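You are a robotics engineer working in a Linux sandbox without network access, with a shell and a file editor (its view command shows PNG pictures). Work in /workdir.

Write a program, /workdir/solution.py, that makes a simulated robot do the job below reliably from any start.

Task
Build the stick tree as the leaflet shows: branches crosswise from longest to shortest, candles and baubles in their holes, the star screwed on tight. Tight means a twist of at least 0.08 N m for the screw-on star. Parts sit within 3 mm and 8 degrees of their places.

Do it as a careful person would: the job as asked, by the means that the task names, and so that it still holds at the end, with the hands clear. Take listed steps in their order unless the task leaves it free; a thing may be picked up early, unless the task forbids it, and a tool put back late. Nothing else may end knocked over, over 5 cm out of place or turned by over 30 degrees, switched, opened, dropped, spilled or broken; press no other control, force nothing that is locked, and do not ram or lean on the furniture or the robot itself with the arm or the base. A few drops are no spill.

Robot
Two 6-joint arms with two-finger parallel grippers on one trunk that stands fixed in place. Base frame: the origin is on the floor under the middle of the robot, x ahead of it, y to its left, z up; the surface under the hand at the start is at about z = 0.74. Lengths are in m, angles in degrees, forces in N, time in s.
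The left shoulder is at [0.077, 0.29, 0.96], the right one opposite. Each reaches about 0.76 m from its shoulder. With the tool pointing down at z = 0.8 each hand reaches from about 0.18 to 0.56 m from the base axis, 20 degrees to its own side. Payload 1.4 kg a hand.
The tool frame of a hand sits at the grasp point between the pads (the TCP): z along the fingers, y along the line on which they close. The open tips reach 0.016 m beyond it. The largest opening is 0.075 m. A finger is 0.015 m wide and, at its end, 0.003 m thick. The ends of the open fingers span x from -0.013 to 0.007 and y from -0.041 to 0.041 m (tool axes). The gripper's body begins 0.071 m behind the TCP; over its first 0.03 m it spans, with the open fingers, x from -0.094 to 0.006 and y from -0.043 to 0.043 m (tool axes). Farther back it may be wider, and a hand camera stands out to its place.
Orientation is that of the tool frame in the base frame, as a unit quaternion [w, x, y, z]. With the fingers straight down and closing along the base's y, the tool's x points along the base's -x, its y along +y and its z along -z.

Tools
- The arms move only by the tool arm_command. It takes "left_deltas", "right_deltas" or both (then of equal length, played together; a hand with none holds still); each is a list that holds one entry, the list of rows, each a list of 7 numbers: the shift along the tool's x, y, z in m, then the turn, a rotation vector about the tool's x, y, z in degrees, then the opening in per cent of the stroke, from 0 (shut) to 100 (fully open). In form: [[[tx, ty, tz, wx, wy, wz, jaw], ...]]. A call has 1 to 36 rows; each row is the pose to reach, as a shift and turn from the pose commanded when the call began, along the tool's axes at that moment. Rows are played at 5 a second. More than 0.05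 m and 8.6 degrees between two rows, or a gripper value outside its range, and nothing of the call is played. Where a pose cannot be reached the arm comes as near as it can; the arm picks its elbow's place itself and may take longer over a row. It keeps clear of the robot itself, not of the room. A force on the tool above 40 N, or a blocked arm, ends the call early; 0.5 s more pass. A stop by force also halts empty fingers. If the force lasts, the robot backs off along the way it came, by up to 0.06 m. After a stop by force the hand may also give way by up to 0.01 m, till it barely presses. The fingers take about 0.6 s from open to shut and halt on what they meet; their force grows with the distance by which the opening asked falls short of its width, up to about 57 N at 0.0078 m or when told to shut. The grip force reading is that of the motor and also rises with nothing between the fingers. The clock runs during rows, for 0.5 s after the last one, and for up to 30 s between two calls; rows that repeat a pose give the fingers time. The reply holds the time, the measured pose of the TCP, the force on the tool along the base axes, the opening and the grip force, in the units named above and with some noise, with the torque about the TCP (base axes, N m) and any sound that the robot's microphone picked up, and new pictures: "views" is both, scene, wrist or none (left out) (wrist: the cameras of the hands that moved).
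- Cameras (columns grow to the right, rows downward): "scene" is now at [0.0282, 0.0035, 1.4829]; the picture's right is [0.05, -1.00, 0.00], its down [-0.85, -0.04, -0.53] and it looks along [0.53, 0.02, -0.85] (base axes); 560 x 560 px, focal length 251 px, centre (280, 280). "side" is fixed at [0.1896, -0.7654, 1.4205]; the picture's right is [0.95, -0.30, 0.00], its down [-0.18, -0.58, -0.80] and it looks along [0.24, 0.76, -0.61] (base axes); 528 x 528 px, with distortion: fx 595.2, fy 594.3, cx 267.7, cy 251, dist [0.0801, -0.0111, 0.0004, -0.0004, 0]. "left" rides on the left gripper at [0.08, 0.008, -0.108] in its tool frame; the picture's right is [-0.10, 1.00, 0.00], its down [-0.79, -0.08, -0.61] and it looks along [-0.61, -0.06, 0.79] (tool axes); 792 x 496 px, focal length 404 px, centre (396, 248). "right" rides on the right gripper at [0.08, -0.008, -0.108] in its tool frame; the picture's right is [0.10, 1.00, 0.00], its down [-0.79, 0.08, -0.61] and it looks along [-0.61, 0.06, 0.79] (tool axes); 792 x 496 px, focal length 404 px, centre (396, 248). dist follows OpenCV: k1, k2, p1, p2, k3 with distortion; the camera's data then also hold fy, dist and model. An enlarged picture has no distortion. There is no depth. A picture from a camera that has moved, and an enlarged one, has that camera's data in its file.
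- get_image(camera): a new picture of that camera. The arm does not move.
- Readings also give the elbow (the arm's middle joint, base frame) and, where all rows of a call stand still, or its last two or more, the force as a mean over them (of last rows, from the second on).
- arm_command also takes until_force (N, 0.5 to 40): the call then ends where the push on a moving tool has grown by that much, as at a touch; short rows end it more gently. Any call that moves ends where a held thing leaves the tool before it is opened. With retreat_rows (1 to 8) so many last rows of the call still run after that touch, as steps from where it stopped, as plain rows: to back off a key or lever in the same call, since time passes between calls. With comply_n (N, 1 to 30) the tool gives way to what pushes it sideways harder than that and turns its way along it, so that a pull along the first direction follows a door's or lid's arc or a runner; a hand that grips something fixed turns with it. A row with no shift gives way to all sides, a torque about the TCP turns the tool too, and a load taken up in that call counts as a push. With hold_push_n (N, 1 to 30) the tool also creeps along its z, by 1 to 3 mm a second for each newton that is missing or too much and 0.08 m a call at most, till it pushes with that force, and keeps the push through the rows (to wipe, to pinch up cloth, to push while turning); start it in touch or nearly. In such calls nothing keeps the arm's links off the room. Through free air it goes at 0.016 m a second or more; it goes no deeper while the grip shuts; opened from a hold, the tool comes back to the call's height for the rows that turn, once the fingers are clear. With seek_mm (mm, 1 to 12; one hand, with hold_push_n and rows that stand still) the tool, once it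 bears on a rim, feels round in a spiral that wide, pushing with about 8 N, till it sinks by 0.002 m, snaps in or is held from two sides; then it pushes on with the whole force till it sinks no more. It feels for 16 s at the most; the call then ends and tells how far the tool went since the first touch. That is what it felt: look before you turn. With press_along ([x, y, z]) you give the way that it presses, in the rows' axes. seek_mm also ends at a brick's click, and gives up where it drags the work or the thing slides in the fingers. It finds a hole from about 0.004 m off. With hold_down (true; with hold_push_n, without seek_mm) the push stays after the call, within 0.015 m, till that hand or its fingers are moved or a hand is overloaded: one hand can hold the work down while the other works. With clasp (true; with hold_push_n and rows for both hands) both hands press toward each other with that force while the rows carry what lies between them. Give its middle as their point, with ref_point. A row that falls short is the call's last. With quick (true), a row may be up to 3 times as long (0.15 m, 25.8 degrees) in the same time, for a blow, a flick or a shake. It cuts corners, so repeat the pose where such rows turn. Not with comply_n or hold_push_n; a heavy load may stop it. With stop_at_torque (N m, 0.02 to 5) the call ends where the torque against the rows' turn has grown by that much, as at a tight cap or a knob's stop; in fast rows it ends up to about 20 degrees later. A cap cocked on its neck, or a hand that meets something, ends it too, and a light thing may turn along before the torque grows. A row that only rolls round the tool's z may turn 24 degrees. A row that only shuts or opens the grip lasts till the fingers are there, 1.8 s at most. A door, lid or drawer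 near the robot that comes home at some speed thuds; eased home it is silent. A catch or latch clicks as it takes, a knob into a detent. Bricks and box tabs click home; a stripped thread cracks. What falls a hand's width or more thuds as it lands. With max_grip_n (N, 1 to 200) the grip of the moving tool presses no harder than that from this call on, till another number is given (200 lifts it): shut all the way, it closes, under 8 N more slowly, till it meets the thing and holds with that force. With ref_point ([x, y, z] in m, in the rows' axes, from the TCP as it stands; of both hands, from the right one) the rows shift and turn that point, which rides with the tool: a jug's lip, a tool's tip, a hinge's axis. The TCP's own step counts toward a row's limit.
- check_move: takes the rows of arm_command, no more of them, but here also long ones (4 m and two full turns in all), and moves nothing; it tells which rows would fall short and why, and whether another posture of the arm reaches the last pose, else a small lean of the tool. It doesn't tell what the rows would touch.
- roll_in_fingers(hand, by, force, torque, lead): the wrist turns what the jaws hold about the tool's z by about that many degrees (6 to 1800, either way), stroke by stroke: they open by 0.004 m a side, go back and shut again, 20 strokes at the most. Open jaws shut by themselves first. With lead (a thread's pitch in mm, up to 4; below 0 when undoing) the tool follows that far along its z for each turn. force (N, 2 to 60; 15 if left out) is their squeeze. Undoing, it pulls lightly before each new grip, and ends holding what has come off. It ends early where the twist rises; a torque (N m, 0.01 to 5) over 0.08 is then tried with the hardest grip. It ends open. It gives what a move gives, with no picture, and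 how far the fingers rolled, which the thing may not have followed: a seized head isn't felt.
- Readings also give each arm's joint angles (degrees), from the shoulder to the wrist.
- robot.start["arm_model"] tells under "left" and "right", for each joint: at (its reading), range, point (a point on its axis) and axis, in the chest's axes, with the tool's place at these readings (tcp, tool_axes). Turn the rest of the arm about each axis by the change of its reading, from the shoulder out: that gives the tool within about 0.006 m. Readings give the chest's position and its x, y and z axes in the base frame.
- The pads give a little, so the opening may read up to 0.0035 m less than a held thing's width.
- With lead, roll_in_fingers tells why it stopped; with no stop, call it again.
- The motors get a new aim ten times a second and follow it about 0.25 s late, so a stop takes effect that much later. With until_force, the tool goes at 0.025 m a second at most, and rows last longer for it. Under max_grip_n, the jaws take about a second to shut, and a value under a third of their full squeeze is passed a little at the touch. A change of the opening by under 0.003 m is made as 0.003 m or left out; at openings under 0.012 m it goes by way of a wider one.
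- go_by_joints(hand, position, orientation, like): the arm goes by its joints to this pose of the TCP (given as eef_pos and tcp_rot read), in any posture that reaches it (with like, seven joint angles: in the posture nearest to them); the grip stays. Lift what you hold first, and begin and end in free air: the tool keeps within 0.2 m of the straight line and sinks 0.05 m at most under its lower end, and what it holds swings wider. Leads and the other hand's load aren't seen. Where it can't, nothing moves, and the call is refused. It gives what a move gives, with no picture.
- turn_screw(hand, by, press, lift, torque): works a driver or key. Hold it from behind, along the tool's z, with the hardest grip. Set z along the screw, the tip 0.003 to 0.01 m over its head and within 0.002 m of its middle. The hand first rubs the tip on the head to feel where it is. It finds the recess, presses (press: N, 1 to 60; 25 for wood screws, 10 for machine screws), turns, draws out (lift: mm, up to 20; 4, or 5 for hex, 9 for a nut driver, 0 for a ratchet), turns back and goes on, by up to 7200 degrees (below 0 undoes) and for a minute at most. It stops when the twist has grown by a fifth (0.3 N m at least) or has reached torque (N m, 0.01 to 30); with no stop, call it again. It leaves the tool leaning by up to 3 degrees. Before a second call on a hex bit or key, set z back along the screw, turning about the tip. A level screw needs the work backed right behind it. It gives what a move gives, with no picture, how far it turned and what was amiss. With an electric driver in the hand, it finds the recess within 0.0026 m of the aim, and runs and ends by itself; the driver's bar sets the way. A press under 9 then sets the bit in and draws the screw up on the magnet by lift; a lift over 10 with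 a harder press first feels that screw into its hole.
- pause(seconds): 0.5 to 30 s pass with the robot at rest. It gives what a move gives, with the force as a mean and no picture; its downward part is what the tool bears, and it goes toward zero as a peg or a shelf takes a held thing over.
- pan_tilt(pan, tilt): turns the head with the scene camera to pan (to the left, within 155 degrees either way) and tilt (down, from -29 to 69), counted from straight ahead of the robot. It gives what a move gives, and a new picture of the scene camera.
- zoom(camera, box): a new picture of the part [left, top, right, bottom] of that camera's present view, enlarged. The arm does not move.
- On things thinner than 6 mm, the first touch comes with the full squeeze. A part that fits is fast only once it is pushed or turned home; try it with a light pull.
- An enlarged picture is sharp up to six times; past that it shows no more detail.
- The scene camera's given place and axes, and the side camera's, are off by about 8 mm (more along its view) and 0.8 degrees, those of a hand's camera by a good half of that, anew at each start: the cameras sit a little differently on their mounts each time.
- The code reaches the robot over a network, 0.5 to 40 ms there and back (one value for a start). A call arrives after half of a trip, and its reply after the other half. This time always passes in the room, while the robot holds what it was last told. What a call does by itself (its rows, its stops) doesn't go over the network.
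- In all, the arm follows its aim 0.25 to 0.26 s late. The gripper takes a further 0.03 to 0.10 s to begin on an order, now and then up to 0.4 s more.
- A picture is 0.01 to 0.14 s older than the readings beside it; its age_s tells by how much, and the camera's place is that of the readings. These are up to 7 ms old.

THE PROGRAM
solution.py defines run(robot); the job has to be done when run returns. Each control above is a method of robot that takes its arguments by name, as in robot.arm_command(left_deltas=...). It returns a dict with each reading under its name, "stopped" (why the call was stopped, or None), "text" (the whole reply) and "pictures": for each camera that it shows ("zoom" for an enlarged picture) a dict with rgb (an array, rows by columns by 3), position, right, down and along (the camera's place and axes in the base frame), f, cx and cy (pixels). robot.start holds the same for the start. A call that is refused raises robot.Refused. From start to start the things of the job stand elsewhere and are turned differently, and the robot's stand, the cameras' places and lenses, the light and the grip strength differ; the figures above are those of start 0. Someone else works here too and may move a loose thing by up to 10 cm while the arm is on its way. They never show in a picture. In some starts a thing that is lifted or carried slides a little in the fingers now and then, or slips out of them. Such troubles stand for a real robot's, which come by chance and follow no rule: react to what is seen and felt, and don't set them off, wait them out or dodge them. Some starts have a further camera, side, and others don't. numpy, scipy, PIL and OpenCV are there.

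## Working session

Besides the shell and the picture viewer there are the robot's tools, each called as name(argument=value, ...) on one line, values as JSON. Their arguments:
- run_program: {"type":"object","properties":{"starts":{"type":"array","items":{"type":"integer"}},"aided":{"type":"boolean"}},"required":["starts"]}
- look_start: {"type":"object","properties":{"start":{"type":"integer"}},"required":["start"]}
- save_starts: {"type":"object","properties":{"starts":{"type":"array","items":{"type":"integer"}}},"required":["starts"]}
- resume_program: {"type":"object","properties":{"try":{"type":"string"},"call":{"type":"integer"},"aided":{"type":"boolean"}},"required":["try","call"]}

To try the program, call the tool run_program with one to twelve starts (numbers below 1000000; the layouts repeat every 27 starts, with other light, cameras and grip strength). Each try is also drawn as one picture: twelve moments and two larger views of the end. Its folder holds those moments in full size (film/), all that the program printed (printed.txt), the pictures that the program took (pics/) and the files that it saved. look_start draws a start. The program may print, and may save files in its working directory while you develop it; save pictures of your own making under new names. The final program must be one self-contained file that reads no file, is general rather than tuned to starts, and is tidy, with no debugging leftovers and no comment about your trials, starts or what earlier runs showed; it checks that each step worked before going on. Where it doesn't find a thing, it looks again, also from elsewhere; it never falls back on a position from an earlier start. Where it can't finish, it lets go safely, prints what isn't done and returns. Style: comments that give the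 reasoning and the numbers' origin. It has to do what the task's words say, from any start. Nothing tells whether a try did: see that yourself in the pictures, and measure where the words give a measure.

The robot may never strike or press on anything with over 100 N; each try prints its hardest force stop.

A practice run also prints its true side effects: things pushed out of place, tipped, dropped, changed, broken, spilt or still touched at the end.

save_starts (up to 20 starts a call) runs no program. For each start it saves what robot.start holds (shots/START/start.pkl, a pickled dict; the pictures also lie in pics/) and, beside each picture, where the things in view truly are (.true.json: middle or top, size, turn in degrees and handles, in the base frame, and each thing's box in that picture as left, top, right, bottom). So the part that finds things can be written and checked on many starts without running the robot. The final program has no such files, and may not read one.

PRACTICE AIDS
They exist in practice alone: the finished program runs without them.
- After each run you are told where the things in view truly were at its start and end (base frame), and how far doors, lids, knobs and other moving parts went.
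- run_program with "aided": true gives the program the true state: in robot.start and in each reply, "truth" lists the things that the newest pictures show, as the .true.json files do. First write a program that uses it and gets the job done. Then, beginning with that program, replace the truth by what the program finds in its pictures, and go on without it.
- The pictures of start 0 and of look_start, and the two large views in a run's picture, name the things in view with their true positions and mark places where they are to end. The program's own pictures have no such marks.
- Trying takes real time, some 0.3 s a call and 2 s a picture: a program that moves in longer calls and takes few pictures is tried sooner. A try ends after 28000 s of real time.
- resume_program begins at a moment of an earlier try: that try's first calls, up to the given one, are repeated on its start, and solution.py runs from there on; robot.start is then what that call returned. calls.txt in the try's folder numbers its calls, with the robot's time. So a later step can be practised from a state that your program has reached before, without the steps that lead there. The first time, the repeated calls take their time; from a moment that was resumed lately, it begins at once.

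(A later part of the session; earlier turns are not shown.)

```bash
cd /workdir && cat src/handle.py
```

```text
# ---------------------------------------------------------------- taking parts up and setting them down

LIFT = 0.033  # clears all that lies on the table, and keeps a branch below the tree's lowest
JUST_OVER = 0.024  # this far back from a hold the fingertips are clear of the part


def hole_spot(name, T, solids):
    """A hole in which an ornament ends at pose T. It is let go a little higher, and slides down the rest."""
    return Spot(name, [T @ pose(None, h * UP) for h in (0.003, 0.007)], 0.018, solids, True)


def first(results):
    return next(filter(None, results), None)


def lies(thing):
    return thing.name in ORNAMENTS and thing.T[2, 2] < 0.8


class Handler(Scout):
    """Moves single parts."""

    def solids(self, but=(), more=()):
        """For each hand, what it has to keep off while the other is parked."""
        things = self.bench.things(but) + self.bench.room + list(more)
        return {hand: Solids(things, self.other(arm).berth(self.other(arm).solve(PARKED[OTHER[hand]])))
                for hand, arm in self.arms.items()}

    def touched(self):
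        """The tree may have shifted."""
        self.bench.foot.doubt = SLID
        for thing in self.bench.built:
            thing.doubt = TOUCHED

    def where_it_lies(self, thing, but=(), more=()):
        return Spot(thing.name, [thing.T], LIFT + (0.012 if thing.name == "rod" else 0), self.solids([thing, *but], more))

    def see_close(self, arm, thing):
        """Measure a part that a hand is about to take, unless the tree hides it; someone may have moved it."""
        before = thing.T
        self.look([arm])
        DEV.say('pick', thing.name, 'score %.2f seen %d' % (thing.score, thing.seen), 'moved %.4f %.1f' % gap(thing.T, before), 'up %.2f' % thing.T[2, 2])
        if thing.seen > 9 and not showed(thing):
            self.bench.loose.remove(thing)
            raise Trouble(f"the {thing.name} is not where it was")
        return abs(apply(thing.T, thing.shape.beads[:, :3]) - apply(before, thing.shape.beads[:, :3])).max()

    def pick(self, thing, reach):
        arm, hold = reach.arm, reach.hold
        self.park(self.other(arm))
        for _ in range(3):
            thing.T = min((thing.T @ turn for turn in twins(thing.name)), key=lambda T: gap(T, reach.T)[1])
            thing.doubt = afresh(thing)
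            self.travel(arm, arm.solve(stand_off(thing.T @ hold.T)), reach.opening)
            if self.see_close(arm, thing) < 0.004:
                break
            reach = self.where_it_lies(thing).cheapest(arm, hold, MEASURED)
            if reach is None:
                raise Trouble(f"the {thing.name} lies otherwise than it seemed")
        else:
            raise Trouble(f"the {thing.name} does not keep still")
        aside = max(0.0015, reach.play / 2)
        for attempt in range(3):
            self.line(arm, stand_off(thing.T @ hold.T, JUST_OVER), 0.008, free=not attempt)
            self.see_close(arm, thing)
            tool = thing.T @ hold.T
            far, turn = gap(stand_off(tool, JUST_OVER), arm.tool())
            if far > 0.012 or turn > 12:
                raise Trouble(f"the {thing.name} lies otherwise than it seemed")
            self.settle(arm, stand_off(tool, JUST_OVER), PADS, (aside, aside, 0.003), 3, way_out(tool))
            self.line(arm, stand_off(tool, 0.005), 0.007)
            miss = self.settle(arm, tool, PADS, (0.0015,) * 3, 6, way_out(tool))
            DEV.say('at grip', (miss * 1000).round(1), 'opening', arm.opening, 'asked', arm.jaw)
            thing.doubt = afresh(thing)
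            if np.linalg.norm(miss) < 0.005:
                break
        else:
            raise Trouble(f"the fingers do not get round the {thing.name}")
        self.bench.loose.remove(thing)
        thing.found_from, thing.votes = None, {}
        self.set_jaw(arm, hold.width + 0.002, hold.width - 0.002, 0, 0)
        DEV.say('gripped', arm.opening, hold.width)
        if not 0.8 < (arm.opening + 0.001) / hold.width < 1.25:
            self.set_jaw(arm, reach.opening, reach.opening)
            raise Trouble(f"the fingers missed the {thing.name}")
        # The pads draw the part to the middle between them. A branch that was taken by its edges may fall square.
        arm.held, arm.grip = thing, shifted(inv(hold.T), (inv(arm.tool()) @ thing.T @ hold.T)[:3, 3] * (1, 0, 1))
        if not hold.steady and arm.opening < BRANCH_WIDTH:
            arm.grip = arm.grip @ pose(rot([math.atan(hold.T[2, 1] / hold.T[1, 1]), 0, 0]))
        self.line(arm, shifted(arm.tool(), reach.lift * UP), 0.007)
        if thing.name not in ORNAMENTS:  # one camera would only mislead about so small a thing
            self.look([arm])
        DEV.say('lifted %.2f' % thing.score, thing.seen, 'grip off', (difference(arm.grip, inv(hold.T)) * 1000).round(1))

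    def present_hold(self, arm):
        back = inv(arm.grip)
        return Hold(back[:3, :3], back[:3, 3], np.zeros(3), arm.opening + 0.001, 0)  # the pads give a millimetre

    def carry(self, arm, spot, points):
        """Bring what a hand holds over a spot, and have the points there watched. The part may slide on the way, so
        it arrives well above the spot if there is room, and is measured again. Returns the Reach and the eyes."""
        for _ in range(3):
            reach = spot.cheapest(arm, self.present_hold(arm), MEASURED)
            if reach is None:
                break
            above = [arm.solve(shifted(reach.T, (reach.lift + h) * UP) @ reach.hold.T) for h in (0.023, 0.013, 0.006, 0)]
            self.park(self.other(arm))
            self.travel(arm, next((q for q in above if arm.room(q) > 2 and self.obstacles(arm).gap(arm.beads(q)) > 0.006), above[-1]))
            eyes = self.watch(arm, reach.tools(), points)
            self.look(*eyes)
            far, turn = gap(reach.hold.T, inv(arm.grip))
            DEV.say('carried', arm.held.name, 'score %.2f' % arm.held.score, 'slid %.4f %.1f' % (far, turn), 'cost %.1f' % reach.cost, 'play', reach.play, 'hands', len(eyes[0]))
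            if far < 0.004 and turn < 4 and arm.held.score > (0.6 if arm.held.name in ORNAMENTS and spot.seated else 0):
                return reach, eyes
        raise Trouble(f"the {arm.held.name} sits badly in the fingers")

    def let_go(self, reach):
        arm = reach.arm
        thing, arm.held = arm.held, None
        self.set_jaw(arm, reach.hold.width - 0.002, reach.opening, reach.opening)
        self.line(arm, stand_off(arm.tool()), 0.008)
        return thing

    def watch(self, arm, tools, points):
        """Bring the other hand's camera to where it sees the points from another side, clear of an arm that is
        to pass through the poses `tools`. Returns the eyes: the hands that see, and where the head is to look."""
        watcher, way = self.other(arm), [arm.solve(T) for T in tools] + [arm.q]
        carried = arm.carried(min(FULL_OPENING, arm.opening + 0.016))
        swept = np.vstack([arm.berth(q, carried) for q in way if q is not None])
        across, middle = tools[0][:3, 1], np.mean(points, axis=0)
        q = self.viewpoint(watcher, points, lambda sight: 0.2 * (0.3 + abs(unit(sight) @ across)) / np.linalg.norm(sight),
                           swept, distances=(0.18, 0.22, 0.28, 0.38))
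        if q is None:
            return [arm], middle
        self.travel(watcher, q, FULL_OPENING)
        return [arm, watcher], None if arm.held is None or arm.held.name in ORNAMENTS else middle

    def line_up(self, reach, want, within, eyes, carrier):
        """Bring what a hand holds to the pose that the function `want` gives, which goes by the part `carrier`.
        `within` holds the metres along each axis, and the degrees, that it may miss."""
        arm = reach.arm
        for attempt in range(6):
            goal = want() @ inv(arm.grip)
            far, turn = gap(goal, arm.tool())
            if far > 0.005 or turn > 2:
                self.line(arm, goal, 0.006)
            self.settle(arm, goal, arm.grip[:3, 3], np.multiply(within[:3], 0.8), 8 if attempt else 1)
            if not any(self.look(*eyes) and carrier.score > 0.5 and arm.held.score > 0.4 for _ in range(3)):
                raise Trouble(f"the {arm.held.name} or the {carrier.name} is not where it should be")
            far, turn = gap(reach.hold.T, inv(arm.grip))
            if far > 0.007 or turn > 10:
                raise Trouble(f"the {arm.held.name} has slid in the fingers")
            miss = difference(want(), arm.held.T)
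            DEV.say('line up', arm.held.name, 'score %.2f %d on %.2f %d' % (arm.held.score, arm.held.seen, carrier.score, carrier.seen), (miss[:3] * 1000).round(1), np.degrees(miss[3:]).round(1), 'model', ((arm.held.p - (arm.tool() @ arm.grip)[:3, 3]) * 1000).round(1))
            if (np.append(abs(miss[:3]), gap(want(), arm.held.T)[1]) < np.multiply(within, 1 + 0.1 * attempt)).all():
                return

    def stick_in(self, arm, spot, carrier, local, depth=STEM_LENGTH):
        """Set a stem into a hole, or the star's sleeve over its stud, and keep hold of it. `local` is the part's
        pose there in the frame of the part `carrier`. Returns the Reach and the eyes."""
        thing, seat = arm.held, carrier.T @ local
        reach, eyes = self.carry(arm, spot, apply(seat, np.outer((0.014, 0.02, 0.033), UP)))
        turn, release = pose(rot_z(heading((inv(seat) @ reach.T)[:3, 0]))), (inv(seat) @ reach.T)[2, 3]

        def over(height):
            return shifted(carrier.T @ local @ pose(None, height * UP) @ turn, sight @ (0.0015 * along, 0.0015 * across, 0))

        # After two misses it feels round, first along the watching camera's line of sight, where the pictures tell least.
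        sight = rot_z(heading(seat[:3, 3] - eyes[0][-1].camera().p))
        for along, across in (0, 0), (0, 0), (1, 0), (-1, 0), (0, 0.7), (0, -0.7), (2, 0), (-2, 0):
            # The chamfer finds the hole from 1.3 mm off. In one short step from there it has no time to stray.
            self.line_up(reach, lambda: over(depth + 0.0035), (0.0007, 0.0007, 0.0015, 3 if thing.name in ORNAMENTS else 1.8), eyes, carrier)
            for height in (depth - 0.0045, depth - 0.007):
                self.line(arm, over(height) @ inv(arm.grip), free=False)
                self.touched()
                seen = self.look(*eyes) and carrier.score > 0.5
                tip = (inv(over(0)) @ arm.tool() @ arm.grip)[:3, 3]
                DEV.say('tip', (tip * 1000).round(1), 'scores %.2f %.2f' % (thing.score, carrier.score), 'carrier', (carrier.T[2, :2] * 1000).round(), '%.1f' % heading(carrier.T[:, 0]))
                if seen and tip[2] < depth - 0.0025 and np.linalg.norm(tip[:2]) < 0.0023:
                    self.line(arm, over(release) @ inv(arm.grip), 0.004, free=False)
                    self.touched()
                    return reach, eyes
                if not seen or np.linalg.norm(tip[:2]) > 0.0013:
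                    break
            self.line(arm, shifted(arm.tool(), (depth + 0.005 - tip[2]) * UP), 0.006, free=False)
            self.touched()
        raise Trouble(f"the {thing.name} does not find its hole")

    def free_poses(self, thing):
        """Poses in which a part could rest clear of the others, each with the rack in whose hole it would stand,
        or None on the board or the table."""
        bench = self.bench
        near = Solids(bench.loose + bench.room[1:])
        for rack, T in bench.rack_holes() if thing.name in ORNAMENTS else ():
            if near.gap(moved_beads(T, thing.shape.beads)) > 0.012:
                yield T, rack
        near = Solids([t for t in bench.things([thing]) if t.name != "board"] + [bench.crown()])
        for attempt in range(6000):
            R, height = (np.eye(3), 0.0) if thing.name == "bauble" and attempt % 2 else resting(thing.name)
            p = np.array([self.rng.uniform(0.22, 0.58), self.rng.uniform(-0.38, 0.38), 0])
            T = pose(rot_z(self.rng.uniform(0, 360)) @ R)
            T[:3, 3] = p + (bench.floor(p) + height) * UP - T[:3, :3] @ thing.shape.bounds[0] * (1, 1, 0)
            beads = moved_beads(T, thing.shape.beads)
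            x, y, _ = apply(inv(bench.frame), beads[:, :3]).T
            if -0.15 < x.min() and x.max() < 0.13 and abs(y).max() < 0.4 and near.gap(beads) > (0.025 if attempt < 1500 else 0.012):
                yield T, None

    def resting_spot(self, thing, T, rack, heights=None):
        solids, heights = self.solids([thing]), heights or (0, 0.003, 0.007)[:2 + (thing.name != "bauble")]
        if rack:
            return hole_spot(thing.name, T, solids)
        return Spot(thing.name, [shifted(T, h * UP) for h in heights], LIFT, solids)

    def put_down(self, arm, T, rack, spot=None):
        """Leave what a hand holds at one of its free poses."""
        thing, spot = arm.held, spot or self.resting_spot(arm.held, T, rack)
        if rack:
            reach, _ = self.stick_in(arm, spot, rack, inv(rack.T) @ T)
        else:
            reach, _ = self.carry(arm, spot, T[:3, 3] + np.outer((0.03, 0.05, 0.07), UP))
            self.line(arm, shifted(reach.T, 0.006 * UP) @ inv(arm.grip), 0.008)
            self.line(arm, shifted(reach.T, -0.002 * UP) @ inv(arm.grip), 0.003, free=False)
        self.let_go(reach)
        thing.T = pose(reach.T[:3, :3], T[:3, 3])
        thing.doubt = SEATED if rack else afresh(thing)
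        thing.found_from = arm.camera().p if thing.name == "bauble" and not rack else None
        self.bench.loose.append(thing)
        self.look([arm])
        DEV.say('put down', thing.name, 'score %.2f' % thing.score, 'off %.4f %.1f' % gap(thing.T, reach.T), 'rack' if rack else '')

    def plan_shift(self, thing, goals, but=(), more=(), anyhow=False):
        """The part, a Reach at it, and a free pose for it from where one hold will bring it to one of the spots `goals`,
        once the things `but` are gone and `more` have come. With `anyhow` the pose need not be such a one."""
        arms, here, found = self.arms.values(), self.where_it_lies(thing), []
        if best_move(arms, here) is None:
            return None
        goals = [(goal, best[0] + (11 if lies(thing) and thing.name == "candle" else 5)) for goal in goals if (best := best_move(arms, goal))]
        for T, rack in itertools.islice(self.free_poses(thing), 150):
            now = best_move(arms, here, self.resting_spot(thing, T, rack))
            there = now and self.where_it_lies(part(thing.name, T), [thing, *but], more)
            later = now and first(best_move(arms, goal, there, limit=limit) for goal, limit in goals)
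            if later or now and anyhow:
                # An ornament is safest in a hole, and much easier to set into the tree if it stands than if it lies.
                extra = 10 * (rack is None) + 10 * (T[2, 2] < 0.8)
                found.append((now[0] + (later[0] if later else 100) + extra, now[1], T, rack))
                if sum(cost < 100 for cost, *_ in found) == 4:
                    break
        return (thing, *min(found, key=lambda f: f[0])[1:]) if found else None

    def shift(self, thing, take, T, rack):
        DEV.say('shift', thing.name, take.arm.hand, thing.p.round(3), T[:3, 3].round(3), 'rack' if rack else '')
        self.pick(thing, take)
        self.put_down(take.arm, T, rack)

    def get_clear(self, arm):
        """Get a hand clear of what it may touch: straight up with a part, and else back along the fingers."""
        solids = self.obstacles(arm)
        if arm.held:
            beads = moved_beads(arm.tool() @ arm.grip, arm.held.shape.beads)
            height = next((h for h in np.arange(0, 0.2, 0.005) if solids.gap(beads + (0, 0, h, 0)) > 0.005), 0)
            if height:
                self.line(arm, shifted(arm.tool(), (height + 0.005) * UP), 0.006, free=False)
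        elif gap(arm.tool(), PARKED[arm.hand])[0] > 0.04:
            if arm.jaw < arm.opening - 0.002:
                self.set_jaw(arm, *3 * [arm.opening + 0.008], max_grip_n=200)
            q = arm.solve(stand_off(arm.tool()))
            if arm.room(q) > 0 and solids.gap(arm.beads(q)) > min(0.015, solids.gap(arm.beads())):
                self.line(arm, arm.tool(q), 0.008, free=False)

    def draw_back(self):
        for arm in self.arms.values():
            with suppress(Trouble, self.robot.Refused):  # the search for a free way may still get it out
                self.get_clear(arm)

    def measure_held(self, arm):
        """A hand's own camera hardly sees how a part has pivoted, so it shows the part to the other hand."""
        self.park(self.other(arm))
        self.travel(arm, arm.solve(pose(tool_axes(0, 40), (0.38, 0.28 * SIDE[arm.hand], 1.02))))
        self.look(*self.watch(arm, [arm.tool()], [apply(arm.tool() @ arm.grip, arm.held.shape.bounds[0])]))

    def lay_aside(self, arm):
        """Put down what a hand holds. If the fingertips stand out under it, it is let go a little higher."""
        for heights in None, (0.006, 0.01, 0.016):
            for T, rack in itertools.islice(self.free_poses(arm.held), 300):
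                spot = self.resting_spot(arm.held, T, rack, heights)
                if spot.cheapest(arm, self.present_hold(arm), 0.6 * MEASURED):
                    return self.put_down(arm, T, rack, spot)
        raise Trouble(f"there is no place for the {arm.held.name}")
```

```bash
cd /workdir && cat src/rig.py; cat dl.sh; ls runs | tail -14
```

```text
# ---------------------------------------------------------------- moving and looking


# How far a held part may lie from where it was last seen, in the tool's axes: the pads keep it centred and aligned.
GRIPPED = ((0.0015, 0.0005, 0.0015), (1, 2, 1))
SLIDING = ((0.005, 0.0005, 0.005), (1.5, 5, 1.5))
ROLLING = ((0.005, 0.002, 0.005), 5)
ROUGH = 0.003  # an arm's model that is less sure than this needs a wide search in the picture


class Trouble(Exception):
    """A step did not go as it was planned."""


def in_axes(R, covariance):
    """A covariance of shift and turn, turned by R."""
    M = np.kron(np.eye(2), R)
    return M @ doubt_matrix(covariance) @ M.T


class Rig:
    """The robot, with what is known of its arms and of the table."""

    def __init__(self, robot):
        self.robot = robot
        self.arms = {hand: Arm(hand, robot.start) for hand in HANDS}
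        self.rng = np.random.default_rng(1)
        self.bench = self.head = self.head_lens = self.views = None

    def other(self, arm):
        return self.arms[OTHER[arm.hand]]

    def note(self, reply, moved=None, path=()):
        for arm in self.arms.values():
            if arm.hand + "_eef_pos" in reply:
                arm.moved(list(path) if arm is moved else [], read_angles(reply, arm.hand))
                arm.opening = max(0.0, reply[arm.hand + "_gripper_width"])
        return reply

    def anchor(self, arm, aim):
        """Rows count from the commanded pose, which only this call sets outright."""
        T = forward(arm.hand, np.clip(aim, JOINT_LOW + 0.01, JOINT_HIGH - 0.01))
        x, y, z, w = Rotation.from_matrix(T[:3, :3]).as_quat().tolist()
        self.note(self.robot.go_by_joints(hand=arm.hand, position=T[:3, 3].tolist(), orientation=[w, x, y, z]))
        arm.aim, arm.adrift = inverse(arm.hand, T), False

    def play(self, arm, aims, jaw=None, **options):
        """Command these motor angles, a row each."""
        arm.jaw = arm.jaw if jaw is None else min(jaw, FULL_OPENING)
        rows, last = [], arm.aim
        for aim in aims:
            if (spare := arm.spare(aim)) < 0:  # a command leads the arm, and may come too close to the body
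                aim = aim - spare * np.linalg.pinv(jacobian(arm.hand, aim), 0.01)[:, 0]
            aim = np.clip(aim, JOINT_LOW + 0.003, JOINT_HIGH - 0.003)
            far, turn = gap(forward(arm.hand, last), forward(arm.hand, aim))
            n = 1 + int(max(far / 0.047, turn / 8.0))  # under the limits for a row
            rows += [last + (aim - last) * (i + 1) / n for i in range(n)]
            last = aim
        for chunk in (rows[i:i + 36] for i in range(0, len(rows), 36)):
            back, deltas, path = inv(forward(arm.hand, arm.aim)), [], [arm.read]
            down, up = (arm.lead(going, chunk[-1]) for going in (-1, 1))
            for aim in chunk:
                D = back @ forward(arm.hand, aim)
                deltas.append([*D[:3, 3].tolist(), *np.degrees(rotvec(D[:3, :3])).tolist(), 100 * arm.jaw / FULL_OPENING])
                path.append(np.clip(path[-1], aim - up, aim - down))
            reply = self.robot.arm_command(**{arm.hand + "_deltas": [deltas]}, **options)
            # Over a long way the rows tell best how a joint came to rest; over a short one the readings do.
            path = np.where(np.ptp(path, axis=0) > 0.02, np.array(path) - path[-1] + read_angles(reply, arm.hand), arm.read)
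            self.note(reply, arm, path)
            arm.body_margin += 0.003 * ("robot's body" in reply["text"])
            arm.aim = chunk[-1]
            self.check(reply)
        return reply

    def check(self, reply):
        """A call that ends early leaves both arms commanded to about where they are."""
        cut_short = reply["stopped"] or "out of reach" in reply["text"]
        for arm in self.arms.values() if cut_short else ():
            arm.aim, arm.adrift = arm.read.copy(), True
        for arm in self.arms.values():
            if arm.held and arm.opening < 0.003:  # no part is thinner than its stem, 6 mm
                name, arm.held = arm.held.name, None
                raise Trouble(f"the {name} slipped out of the fingers")
        if cut_short:
            raise Trouble(reply["stopped"] or "an arm fell short")

    def glide(self, arm, path, free=True, push=0.0, **options):
        """Follow true joint angles, a row each, with the command leading each joint by its lag. The wrist is slow
        and needs two more rows at the end. A move that is `free` of all touch shows how large the lags are.
        The tool bears down with `push` newtons."""
        start, *path = map(arm.motors, [arm.q] + path)
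        turning, going, aims, steps = start, np.zeros(6), [], np.diff([start] + path, axis=0)
        for q, step in zip(path, steps):
            way = np.sign(q - turning) * (abs(q - turning) > 0.002)
            going = np.where(way != 0, way, going)
            turning = np.where((q - turning) * going > 0, q, turning)
            aims.append(q - arm.model[LASH] * np.where(going != 0, going, arm.lash) + arm.lead(going, q, step)
                        - push * jacobian(arm.hand, q)[2] / STIFFNESS)
        reply = self.play(arm, aims + 2 * aims[-1:], **options)
        if free:
            # A joint that had hardly any way to go at the end may not have moved at all.
            run_up = ((path[-1] - np.array([start] + path)[-5:]) * going).max(0)
            going = going * (run_up > 1.5 * np.sqrt(np.diag(arm.scatter(arm.read))))
            arm.lash = np.where(going != 0, going, arm.lash)
            arm.learn_lag(going, abs(arm.read - start).max(), steps[-1])
        return reply

    def obstacles(self, arm, but=()):
        return Solids(self.bench.things(but) + self.bench.room, self.other(arm).beads())

    def travel(self, arm, goal, jaw=None):
        """Go through free air to true joint angles, the slower the closer things are."""
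        solids = Solids(self.bench.things() + self.bench.room + [self.bench.carpet], self.other(arm).berth())
        carried = arm.carried(None if jaw is None else max(jaw, arm.opening))
        way = None
        for margin, tries in () if goal is None else ((0.022, 120), (0.01, 300), (0.004, 600)):
            way = way or find_way(arm, carried, goal, solids, margin + arm.unsure, tries, self.rng)
        if way is None:
            raise Trouble(f"no free way for the {arm.hand} arm")
        path, step = [], 0.008
        for a, b in zip(way, way[1:]):
            s = 0.0
            while s < 1:
                beads = arm.beads(a + s * (b - a), carried)
                rate = max(100 * np.linalg.norm(arm.beads(a + (s + 0.01) * (b - a), carried) - beads, axis=1).max(), 1e-6)
                step = min(0.045, step + 0.015, 0.006 + 0.6 * max(solids.gap(beads), 0), 0.01 + 0.5 * (1 - s) * rate)
                s = min(1.0, s + step / rate)
                path.append(a + s * (b - a))
        self.glide(arm, path, jaw=jaw)
        DEV.say('travel', arm.hand, len(path), 'rows, miss', (difference(arm.tool(), arm.tool(goal))[:3] * 1000).round(1), np.degrees(arm.q - goal).round(2), arm.held and arm.held.name)

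    def line(self, arm, T, step=0.01, **options):
        """Take the tool straight to a pose."""
        start = arm.tool()
        far, turn = gap(start, T)
        n = 1 + int(max(far, turn / 400) / step)
        path = [arm.solve_near(blend(start, T, (i + 1) / n)) for i in range(n)]
        if min(arm.room(q) for q in path) < -5:
            raise Trouble(f"a straight way is out of the {arm.hand} arm's reach")
        return self.glide(arm, path, **options)

    def run_up(self, arm, q, away=UP):
        """A small step back from joint angles q, toward `away`, from which every joint has a way to go.

        Each command lands with a scatter that the joints share. It cancels at the tool only if all of them
        move; with one of them stuck, the others put the tool some millimetres off."""
        J = jacobian(arm.hand, q)
        steps = np.random.default_rng(0).normal(size=(3000, 6)) * (1, 1, 1, 2, 2, 2) + (*away, 0, 0, 0)
        backs = steps @ np.linalg.pinv(J, 0.01).T
        backs *= (2.2 * np.sqrt(np.diag(arm.scatter(q))) / abs(backs)).max(1, keepdims=True)
        steps = backs @ J.T
        along = np.maximum(steps[:, :3] @ away, 0.001)
        aside = np.linalg.norm(steps[:, :3] - along[:, None] * away, axis=1)
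        return backs[np.argmin(aside + 0.25 * along + 0.05 * np.linalg.norm(steps[:, 3:], axis=1))]

    def settle(self, arm, T, point=(0, 0, 0), within=(0.001, 0.001, 0.001), tries=6, away=UP):
        """Bring a point of the tool to where it is at pose T, by the readings, in as many short run-ups as
        it takes. Returns what is still missing."""
        q = arm.solve_near(T, point)
        if arm.room(q) < -5:
            raise Trouble(f"a pose is out of the {arm.hand} arm's reach")
        back = q + self.run_up(arm, q, away)
        for attempt in range(tries + 1):
            miss = apply(T, point) - apply(arm.tool(), point)
            DEV.say('   settle', (miss * 1000).round(1), 'back', (difference(arm.tool(back), T)[:3] * 1000).round(1) if not attempt else '')
            blocked = attempt > 0 and miss @ away < -0.008
            if attempt == tries or blocked or (abs(miss) < within).all() and gap(arm.tool(q), arm.tool())[1] < 1.2:
                return miss
            self.glide(arm, [back, back, q])

    def set_jaw(self, arm, *openings, **options):
        """Take the jaws through these openings, a row each."""
        rows = [[0, 0, 0, 0, 0, 0, 100 * min(1.0, max(0.0, opening / FULL_OPENING))] for opening in openings]
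        arm.jaw = rows[-1][6] / 100 * FULL_OPENING
        self.check(self.note(self.robot.arm_command(**{arm.hand + "_deltas": [rows]}, **options)))

    def covers(self, cameras=None):
        """What hides things: the robot and the leaflet. An arm goes along with its camera, if that is among `cameras`."""
        covers = self.bench.room[1:]
        for arm in self.arms.values():
            beads, camera = arm.beads(carried=arm.carried(held=False)), (cameras or {}).get(arm.hand)
            covers.append(Cover(moved_beads(camera.T @ inv(arm.tool() @ arm.mount), beads) if camera else beads, 0.002, camera))
        return covers

    def hand_picture(self, arm):
        picture = self.robot.get_image(camera=arm.hand)["pictures"][arm.hand]
        arm.moved([], nearest_angles(arm.hand, told_pose(picture) @ inv(arm.told_mount), arm.read))
        return picture

    def head_view(self, points, size=None):
        """An enlarged picture from the head that holds the points, stitched from several if need be."""
        f, centre, width = self.head_lens
        local = apply(inv(self.head.T), points)
        uv = centre + f * local[:, :2] / local[:, 2:]
        size = size or int(np.clip(np.ptp(uv, axis=0).max(), width / 6 + 1, width))
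        edges = []
        for low, high in zip(np.clip(uv.min(0), 0, width), np.clip(uv.max(0), 0, width)):
            n = max(1, int(np.ceil((high - low - 12) / (size - 10))))
            starts = np.linspace(low, high - size, n) if n > 1 else np.array([(low + high - size) / 2])
            edges.append(np.clip(starts, 0, width - size).astype(int).tolist())
        pictures = [self.robot.zoom(camera="scene", box=[x, y, x + size, y + size])["pictures"]["zoom"]
                    for x, y in itertools.product(*edges)]
        return View(stitched(pictures), self.head)

    def find_held(self, arm, views, others):
        """A part may have slid between the pads, and pivoted about the line on which they close; a ball may also
        have swung sideways. Another pose than the known one has to explain some edge points more."""
        tool, views, ball = arm.tool(), [view.fixed() for view in views], arm.held.name == "bauble"
        about = apply(arm.grip, BALL_CENTRE * UP) if ball else 0.008 * UP

        def tried(grip, doubt, search, cost):
            guess = Thing(arm.held.shape, tool @ grip, in_axes(tool[:3, :3], doubt))
            traces = fit([(view, guess) for view in views], others, search, (3, 2, 1.2), 5)
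            return sum(t.weight.sum() for t in traces) * (agreement(traces) - 0.3) - cost, agreement(traces), guess.T

        def promise(turn):
            guess = Thing(arm.held.shape, tool @ turned(arm.grip, turn, about))
            traces = [Trace(view, guess, others, 3 + view.pixels(0.006, guess.p), 5) for view in views]
            return sum(t.weight.sum() * (t.best_shift(2)[1] - 0.2) for t in traces if t.n) - 3 * np.linalg.norm(turn)

        found = [tried(arm.grip, GRIPPED, 0, 0)]
        if found[0][1] < 0.82:
            turns = np.radians(list(itertools.product((0, 11, -11, 22, -22) if ball else (0,), (0, 7, -7, 15, -15, 25, -25, 40, -40), (0,))))
            found += [tried(turned(arm.grip, turn, about), ROLLING if ball else SLIDING, 0.008, 2 + 5 * np.linalg.norm(turn))
                      for turn in sorted(turns, key=promise)[-4:]]
        best = max(found, key=lambda f: f[0])
        DEV.say('   held', arm.held.name, np.round([f[:2] for f in found], 2).tolist(), (difference(inv(tool) @ best[2], arm.grip) * 1000).round(1))
        return best[2]

    def find_camera(self, arm, picture):
        """Fit an arm's model to a picture while it is still rough, from several starts within its doubt."""
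        found = []
        for attempt in range(8):
            camera = arm.camera()
            camera.T = displaced(camera.T, self.rng.multivariate_normal(np.zeros(6), camera.doubt) * (attempt > 0))
            view, things = View(picture, camera), [t.copy(t.doubt) for t in self.bench.things()]
            traces = fit([(view, t) for t in things if view.shows(t)], self.covers({arm.hand: camera}), None, (5, 4, 2, 1.2))
            found.append((agreement(traces), camera))
            if found[-1][0] > 0.85:
                break
        score, camera = max(found, key=lambda f: f[0])
        DEV.say('   camera', arm.hand, np.round([f[0] for f in found], 2), 'unsure %.1f' % (1000 * arm.unsure))
        if score > 0.7:
            arm.learn(camera)

    def look(self, arms, head_at=None):
        """Fit all that the hands' cameras show, and the head's around `head_at`: the arms' models, the parts and
        what is held are brought up to date. Returns whether the pictures agreed well enough for that."""
        pictures = [self.hand_picture(arm) for arm in arms]
        for arm, picture in zip(arms, pictures):
            if arm.unsure > ROUGH:
                self.find_camera(arm, picture)
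        cameras = {hand: arm.camera() for hand, arm in self.arms.items()}
        views = [View(picture, cameras[arm.hand]) for arm, picture in zip(arms, pictures)]
        if head_at is not None:
            views.append(self.head_view(head_at + 0.1 * np.array([(0, -1, 0.3), (0, 1, -1)])))
        self.views, holders = views, [arm for arm in self.arms.values() if arm.held]
        covers = self.covers(cameras)
        for arm in holders:
            arm.held.T = self.find_held(arm, views, self.bench.things() + covers)
            arm.held.carrier, arm.held.doubt = cameras[arm.hand], in_axes(arm.tool()[:3, :3], GRIPPED)
        things = self.bench.things() + [arm.held for arm in holders]
        before = [t.T for t in things]
        pairs = [(view, t) for view in views for t in things if view.shows(t)]
        traces = fit(pairs, things + covers, None, (3, 1.8, 1.2))
        lost = [arm for arm, view in zip(arms, views)
                if agreement([t for t in traces if t.view is view]) < (0.7 if arm.unsure > ROUGH else 0.5)]
        for arm in lost:
            arm.doubt = arm.doubt + 0.01 * MODEL_DOUBT * (arm.unsure < 2 * ROUGH)
        trusted = not lost
        for thing, T in zip(things, before):
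            own = [t for t in traces if t.thing is thing]
            thing.seen, thing.score = sum(t.n for t in own), agreement(own)
            if thing.carrier is None and thing.doubt is not None:
                if surprise(thing, T) > 25:
                    thing.score = 0.0
                if trusted and showed(thing):
                    thing.doubt = thing.covariance + doubt_matrix(FLAT_DRIFT if thing is self.bench.foot else DRIFT)
                    self.bench.keep_up(thing)
                else:
                    thing.T = T
        for arm in holders:
            if arm.held.score > 0.4:
                arm.grip = arm.mount @ inv(cameras[arm.hand].T) @ arm.held.T
            arm.held.carrier = None
        for arm in arms if trusted else ():
            if hasattr(cameras[arm.hand], "covariance"):
                arm.learn(cameras[arm.hand])
        for view, thing in pairs if trusted else ():
            if thing.found_from is not None and (undecided(thing) or thing.score < 0.8) and gap(view.camera.T, thing.T)[0] < 0.4:
                self.bench.weigh_postures(view.fixed(), thing, covers + [arm.held for arm in holders])
        DEV.look(self, views, traces)
        return trusted
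awk -F'[][]' -v a=$2 -v b=$3 '$2>=a && $2<=b' runs/$1/dev.txt | grep -v -E "survey|saved${4:+|$4}" | cut -c1-${5:-130}
031_start78
031_start79
032_start101
032_start104
032_start79
032_start80
032_start82
032_start84
032_start86
032_start87
032_start88
032_start91
032_start92
032_start99
```

```bash
cd /workdir && sh dl.sh 032_start82 668 715 "settle|held" 170; grep -n -E "^ *(69[5-9]|70[0-6])\b" runs/032_start82/calls.txt | cut -c1-260; ls runs/032_start82 | head -30
```

```text
[670] travel left 8 rows, miss [-1.3 -0.5 -0.3] [ 0.21 -0.18 -0.25  0.06 -0.25 -0.12] None
[672] travel right 24 rows, miss [ 0.5 -1.3 -1.1] [-0.37  0.09 -0.12 -0.37  0.2   0.18] None
[679] try seat 15
[680] travel left 12 rows, miss [-1.8  2.6 -3.5] [ 0.2  -0.04 -0.52  0.21  0.01 -0.31] None
[681] confirm bauble 0.16 18 [-0.2  0.7  0.3  6.1 20.9 -1.4]
[682] travel left 12 rows, miss [ 0.5 -1.6  0.8] [-0.34 -0.19  0.02  0.05 -0.02  0.46] None
[683] travel right 22 rows, miss [-1.1  1.5 -3.2] [ 0.31  0.43 -0.   -0.14 -0.34 -0.1 ] None
[684] confirm bauble 0.00 16 [-0.6 -0.7 -0.2 -7.7 10.9 14.8]
[685] travel right 24 rows, miss [ 2.4  1.8 -0.6] [ 0.54  0.45  0.28  0.02  0.11 -0.43] None
[686] travel left 13 rows, miss [-0.  -0.9  1. ] [-0.08 -0.38 -0.6  -1.26 -0.08  1.11] None
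[687] confirm bauble 0.15 17 [  0.8   0.5   0.1   2.  -16.7 -13.4]
[688] travel left 13 rows, miss [ 0.8  0.6 -0.6] [-0.02  0.13 -0.01 -0.22  0.07 -0.06] None
[689] travel right 9 rows, miss [0.2 3.8 1.1] [ 0.54 -0.    0.18 -0.17 -0.04 -0.66] None
[690] search right [ 0.48  -0.08   0.759] 36 of 313 []
[691] travel right 13 rows, miss [ 0.3  1.9 -0.9] [ 0.18  0.3   0.37  0.07 -0.15 -0.2 ] None
[692] examine bauble [0.653 0.006 0.743] 0.70 22 up 0.21 True
[693] travel right 18 rows, miss [ 0.1  0.4 -0.8] [ 0.13 -0.23 -0.36 -0.35 -0.05 -0.12] None
[694] travel left 17 rows, miss [-1.1 -2.7 -2. ] [-0.31 -0.4  -1.28 -1.28  0.12  0.37] None
[695] examine bauble [0.638 0.015 0.743] 0.63 24 up 0.19 False
[695] fetch bauble 15 right cost 14.9 play 0.008 0.0006 hold [-12.   0.  21.] [ 1.    0.   -0.09]
[696] travel left 18 rows, miss [-0.3 -1.1  0.3] [-0.05 -0.3  -0.19 -0.01 -0.25 -0.15] None
[697] travel right 14 rows, miss [1.  0.4 0.1] [ 0.02  0.14  0.3   0.2  -0.05 -0.2 ] None
[698] pick bauble score 0.79 seen 15 moved 0.0011 0.0 up 1.00
[700] pick bauble score 0.92 seen 13 moved 0.0001 0.0 up 1.00
[702] at grip [0.3 0.6 0.9] opening 0.0351 asked 0.035
[703] gripped 0.0 0.019
[704] TROUBLE the fingers missed the bauble
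[706] travel right 14 rows, miss [-3.5  1.3 -0. ] [-0.11 -0.58 -0.61  0.21 -0.   -0.  ] None
[709] try seat 16
[710] travel right 13 rows, miss [-3.5 -1.3  1. ] [ 0.02 -0.64 -0.47  0.39  0.06 -0.14] None
[711] confirm bauble 0.89 19 [ -1.6  -2.1   1.5 -15.3  17.6 -18.8]
[712] travel right 13 rows, miss [1.2 0.5 0.3] [0.12 0.07 0.18 0.01 0.21 0.15] None
[713] travel left 21 rows, miss [-0.4 -1.5  1.3] [-0.24 -0.08  0.09 -0.13  0.28  0.18] None
[714] confirm bauble 0.99 12 [ 0.3  0.4 -0.3 11.7 10.8 -5.4]
[714] TROUBLE there is no way to take the bauble
695:695 1233.3 s get_image
696:696 1246.2 s arm_command
697:697 1251.2 s arm_command
698:698 1251.2 s get_image
699:699 1253.0 s arm_command
700:700 1253.0 s get_image
701:701 1254.7 s arm_command
702:702 1256.2 s arm_command
703:703 1258.1 s arm_command
704:704 1259.2 s arm_command
705:705 1261.3 s arm_command
706:706 1266.3 s arm_command
calls.txt
dev.txt
film
film.png
log00.pkl
log01.pkl
pics
printed.txt
solution.py
state_awake_44.pkl
state_end_758.pkl
state_n10_367.pkl
state_n11_429.pkl
state_n12_467.pkl
state_n13_503.pkl
state_n14_554.pkl
state_n15_587.pkl
state_n16_634.pkl
state_n1_101.pkl
state_n2_131.pkl
state_n3_160.pkl
state_n4_189.pkl
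state_n5_218.pkl
state_n6_247.pkl
state_n7_277.pkl
state_n8_305.pkl
state_n9_333.pkl
```

```bash
cd /workdir && for s in 80 86 87 88 92 101; do echo == $s; grep -E "twists|push" runs/032_start$s/dev.txt | cut -c1-150; done
```

```text
== 80
[1085] twists [-4.  -4.7 -4.9 -5.  -5.2 -5.2 -5.6 -5.4]
[1085] push right 1.3128388186670252 1.0173231994882137 [[0.72, 0.389, -0.575], [0.399, -0.171, 0.822]]
[1089] pushed [-0.4  0.6 -0.2] [-0.6  0.3  0.1 -2.7  0.9  0. ]
[1093] twists [-1.8 -2.4 -2.7 -3.2 -2.9 -3.3 -3.3 -3.4] foot -1.6 branch 1
[1093] push right 1.3016909206803304 1.0109862457498304 [[0.711, 0.405, -0.575], [0.402, -0.172, 0.822]]
[1097] pushed [ 0.2 -1.5 -0.5] [-1.  -0.4  0.2 -0.6  4.   0.7]
[1101] twists [-0.6 -1.2 -1.4 -2.7 -1.7 -2.4 -2.1 -2.1] foot -1.7 branch 1
[1101] push left 1.3222192298233808 1.2764735553018616 [[-0.025, -0.819, -0.574], [0.333, -0.017, 0.842]]
[1105] pushed [-1.  -1.1  0.3] [-0.2  0.6 -1.7  5.4  5.   2.4]
[1109] twists [-0.5 -0.5 -0.7 -0.8 -1.1 -0.6 -1.4 -1.8] foot -1.7 branch 2
== 86
[942] twists [-2.4 -3.9 -3.7 -4.4 -4.6 -4.5 -4.6 -4.7]
[942] push right 1.7753287417745929 1.0269592425606766 [[0.727, 0.376, -0.574], [0.355, -0.059, 0.822]]
[947] pushed [-0.7 -1.2 -1.7] [-0.7 -1.1 -1.1 -2.7  5.3  2.6]
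[951] twists [-2.  -3.3 -3.2 -3.9 -4.1 -4.  -4.1 -4.1] foot -1.4 branch 1
[951] push right 1.4795902314951166 1.0191378500789974 [[0.709, 0.409, -0.574], [0.36, -0.06, 0.822]]
[955] pushed [-0.8 -0.4 -0.6] [ 1.6  0.7  1.   2.3 -1.2  0.4]
[959] twists [ 0.6 -0.6 -0.7 -1.2 -1.3 -1.3 -1.4 -1.4] foot -1.3 branch 1
== 87
[963] twists [-4.1 -5.8 -5.5 -6.3 -6.2 -5.7 -6.6 -6.4]
[963] push right 1.8090294312938224 1.2892996018074734 [[0.72, 0.39, -0.574], [0.344, -0.21, 0.822]]
[967] pushed [-1.5  0.1 -1.8] [-0.2  0.5  0.7  2.   4.9  1.1]
[971] twists [-1.7 -2.3 -3.  -3.4 -3.7 -3.  -4.  -4.1] foot -1.5 branch 1
[971] push right 1.6744808837646388 1.2521095777821303 [[0.712, 0.405, -0.574], [0.346, -0.211, 0.822]]
[975] pushed [-0.5 -0.8  0. ] [-1.6  0.4 -1.5  2.   5.1 -3.3]
[979] twists [-1.1 -1.8 -2.5 -2.8 -3.1 -3.4 -3.4 -3.4] foot -1.6 branch 1
[979] push right 1.6583764971313524 1.238706358309601 [[0.706, 0.414, -0.574], [0.348, -0.211, 0.822]]
[983] pushed [-1.7 -0.5 -0.2] [-1.  -0.2 -0.8  1.8  3.2 -1.1]
[987] twists [ 0.  -0.7 -1.4 -1.8 -2.1 -2.3 -2.4 -1.5] foot -1.5 branch 1
[987] push right 1.1585689358956537 1.1677867017981123 [[0.818, -0.022, -0.574], [0.345, -0.154, 0.902]]
[991] pushed [0.4 1.2 0.3] [-0.3  1.7 -0.3 -0.1 -1.2  4. ]
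[995] twists [ 0.  -0.7 -1.3 -1.7 -2.  -2.3 -2.3 -2.3] foot -1.5 branch 5
[995] push right 1.1444181083144012 1.271722380478438 [[0.819, -0.002, -0.574], [0.346, -0.154, 0.902]]
[999] pushed [-1.1 -0.5 -1. ] [-1.  -0.4 -0.8 -2.9  1.5  0.7]
[1003] twists [ 0.  -0.7 -1.2 -1.6 -1.4 -1.7 -1.7 -1.6] foot -1.5 branch 5
== 88
[871] twists [-4.6 -5.2 -6.3 -6.5 -6.7 -6.9 -7.  -7.2]
[871] push right 2.0972244419332258 1.4470866933246327 [[0.722, 0.386, -0.574], [0.352, -0.184, 0.822]]
[876] pushed [ 0.8 -0.  -0. ] [ 2.2  1.8  2.2  4.3 -8.5  3.4]
[880] twists [-0.8 -1.5 -2.5 -2.6 -2.8 -2.2 -3.2 -3.5] foot -2.1 branch 1
[880] push left 1.3052879910902502 0.9376657331330691 [[0.384, -0.723, -0.574], [0.28, -0.031, 0.842]]
[884] pushed [-1.6  1.1 -0.4] [ 1.1  0.6  0.5  1.4 -6.4 -0. ]
[888] twists [-0.8 -2.  -2.1 -2.6 -2.4 -2.3 -2.7 -2.4] foot -1.9 branch 2
[888] push left 1.2236838486222128 0.940637129310391 [[0.403, -0.713, -0.574], [0.279, -0.034, 0.842]]
[892] pushed [-1.8 -0.2 -0.7] [-0.9  1.4 -1.1  5.1  3.9 -0.2]
[896] twists [-0.8 -1.2 -1.1 -1.8 -1.6 -0.9 -1.9 -1. ] foot -2.0 branch 2
[896] push left 1.2211147566822702 0.943333852157427 [[0.41, -0.709, -0.574], [0.279, -0.035, 0.842]]
[900] pushed [-1.6  0.3 -1.2] [-0.4  0.8 -0.8  2.5  2.2  1.1]
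[904] twists [-0.8  0.2 -0.1 -0.3 -0.4 -1.3 -0.6 -0.7] foot -2.0 branch 2
== 92
[1004] twists [-4.4 -4.9 -5.3 -5.4 -5.9 -5.8 -6.3 -6.4]
[1004] push right 1.510978396451664 1.1871251304809467 [[0.713, 0.403, -0.574], [0.353, -0.165, 0.822]]
[1008] pushed [-0.3 -0.3 -0.3] [ 0.4 -0.5 -0.2 -0.5  1.3  0.5]
[1012] twists [-1.5 -2.  -2.4 -2.1 -2.9 -2.7 -3.5 -3.3] foot -0.4 branch 1
[1012] push right 1.495911552148771 1.166117354254646 [[0.705, 0.417, -0.574], [0.356, -0.166, 0.822]]
[1016] pushed [-1.7  0.4 -1.1] [-0.1 -0.2 -1.9 -3.2  4.7  2. ]
[1020] twists [-0.5 -1.1 -1.5 -2.6 -2.1 -1.6 -2.5 -2.2] foot -0.6 branch 1
[1020] push left 1.259841861600256 1.2057364189224369 [[-0.008, -0.82, -0.572], [0.284, -0.012, 0.841]]
[1024] pushed [-0.3  1.5 -1.3] [-0.7  0.7 -2.   7.1  9.3  3.4]
[1028] twists [-0.6 -0.1 -0.4 -0.8 -1.1 -0.6 -1.4 -1.5] foot -0.5 branch 2
== 101
[1055] twists [-4.  -4.3 -4.8 -6.1 -5.6 -5.6 -5.8 -5.9]
[1055] push right 1.5471855685094353 0.9847964683151624 [[0.711, 0.407, -0.574], [0.373, -0.066, 0.822]]
[1061] pushed [1.5 1.6 1.6] [0.5 0.5 1.1 2.2 0.4 1.2]
[1065] twists [-1.3 -1.6 -2.1 -2.5 -2.8 -2.9 -3.1 -3.2] foot -0.2 branch 1
[1065] push right 1.2945217169270298 0.9817865418139493 [[0.704, 0.418, -0.574], [0.375, -0.067, 0.822]]
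[1069] pushed [-0.6  0.4 -1.1] [ 0.4 -0.1 -0.1 -1.7  1.3  3. ]
[1073] twists [-0.4 -0.7 -1.2 -1.6 -1.9 -1.9 -2.1 -2.3] foot -0.2 branch 1
[1073] push left 1.0778719496348885 1.2181288023826882 [[0.819, -0.003, -0.574], [0.372, -0.01, 0.902]]
[1077] pushed [-0.2  1.3 -0.3] [-0.3 -0.6 -0.1  0.5 -0.1 -2.6]
[1081] twists [-0.4 -0.6 -1.2 -1.5 -1.7 -1.8 -2.  -2.1] foot -0.2 branch 5
[1081] push left 1.076496985487204 1.2772433221592456 [[0.819, 0.013, -0.574], [0.373, -0.01, 0.902]]
[1085] pushed [0.3 1.7 0.2] [-0.2 -0.7 -0.3  3.7 -1.6  0.2]
[1089] twists [-0.4 -0.6 -1.1 -1.5 -0.3 -0.4 -0.6 -0.8] foot -0.2 branch 5
```

```bash
cd /workdir && cat rp.py | head -50; cat t128.py; cat t102.py
```

```text
"""replay helpers: a fake robot that answers picture calls from a log"""
from dv import *
import types
load_src('head','kin','shapes','fit','parts','body','survey','eye','arm','rig','plan','scout','handle','job','devlog',g=globals())
DEV.out=sys.stdout
def P(p): return dict(p,rgb=p['rgb'])
def zooms(L,n):
    Z=[]
    for e in [x for x in L if x[0]<=n and x[1]!='note'][::-1]:
        if e[1]=='zoom': Z.insert(0,P(e[3]['pictures']['zoom']))
        elif Z: break
    return stitched(Z)
def state(run,tag):
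    return DEV.load(Job,None,sorted(glob.glob('/workdir/runs/%s*/state_%s_*.pkl'%(run,tag)))[0])
"""t128.py RUN pattern lo hi [mm]: truth changes (by list index)"""
from dv import *
L=load_log(sys.argv[1]); lo,hi=int(sys.argv[3]),int(sys.argv[4]); tol=float(sys.argv[5])/1000 if len(sys.argv)>5 else .006; seen=[]; n=0
for e in L:
    t=e[3].get('truth') if e[1]!='note' else None
    if not t or not lo<=e[0]<=hi: continue
    now=[x for x in t if sys.argv[2] in x['name']]
    for x in now:
        if not any(np.linalg.norm(np.subtract(x['centre'],p))<tol for p in seen):
            n+=1
            if n<40: print(e[0],e[1][:5],x['centre'],x['yaw'],x['tilt'])
            seen.append(x['centre'])
from dv import *
import re
for run in sys.argv[1:]:
    C=calls(run)
    for n in sorted(C):
        r=C[n][3]; t=r.get('text','')
        if r.get('stopped') or 'out of reach' in t:
            h='left' if 'left_deltas' in C[n][2] else 'right'
            m=[l for l in t.split('\n') if 'reach' in l or 'stop' in l]
            print(run,n,h,len(C[n][2][h+'_deltas'][0]),r[h+'_eef_pos'],r[h+'_joint angles'],' '.join(m)[:330])
```

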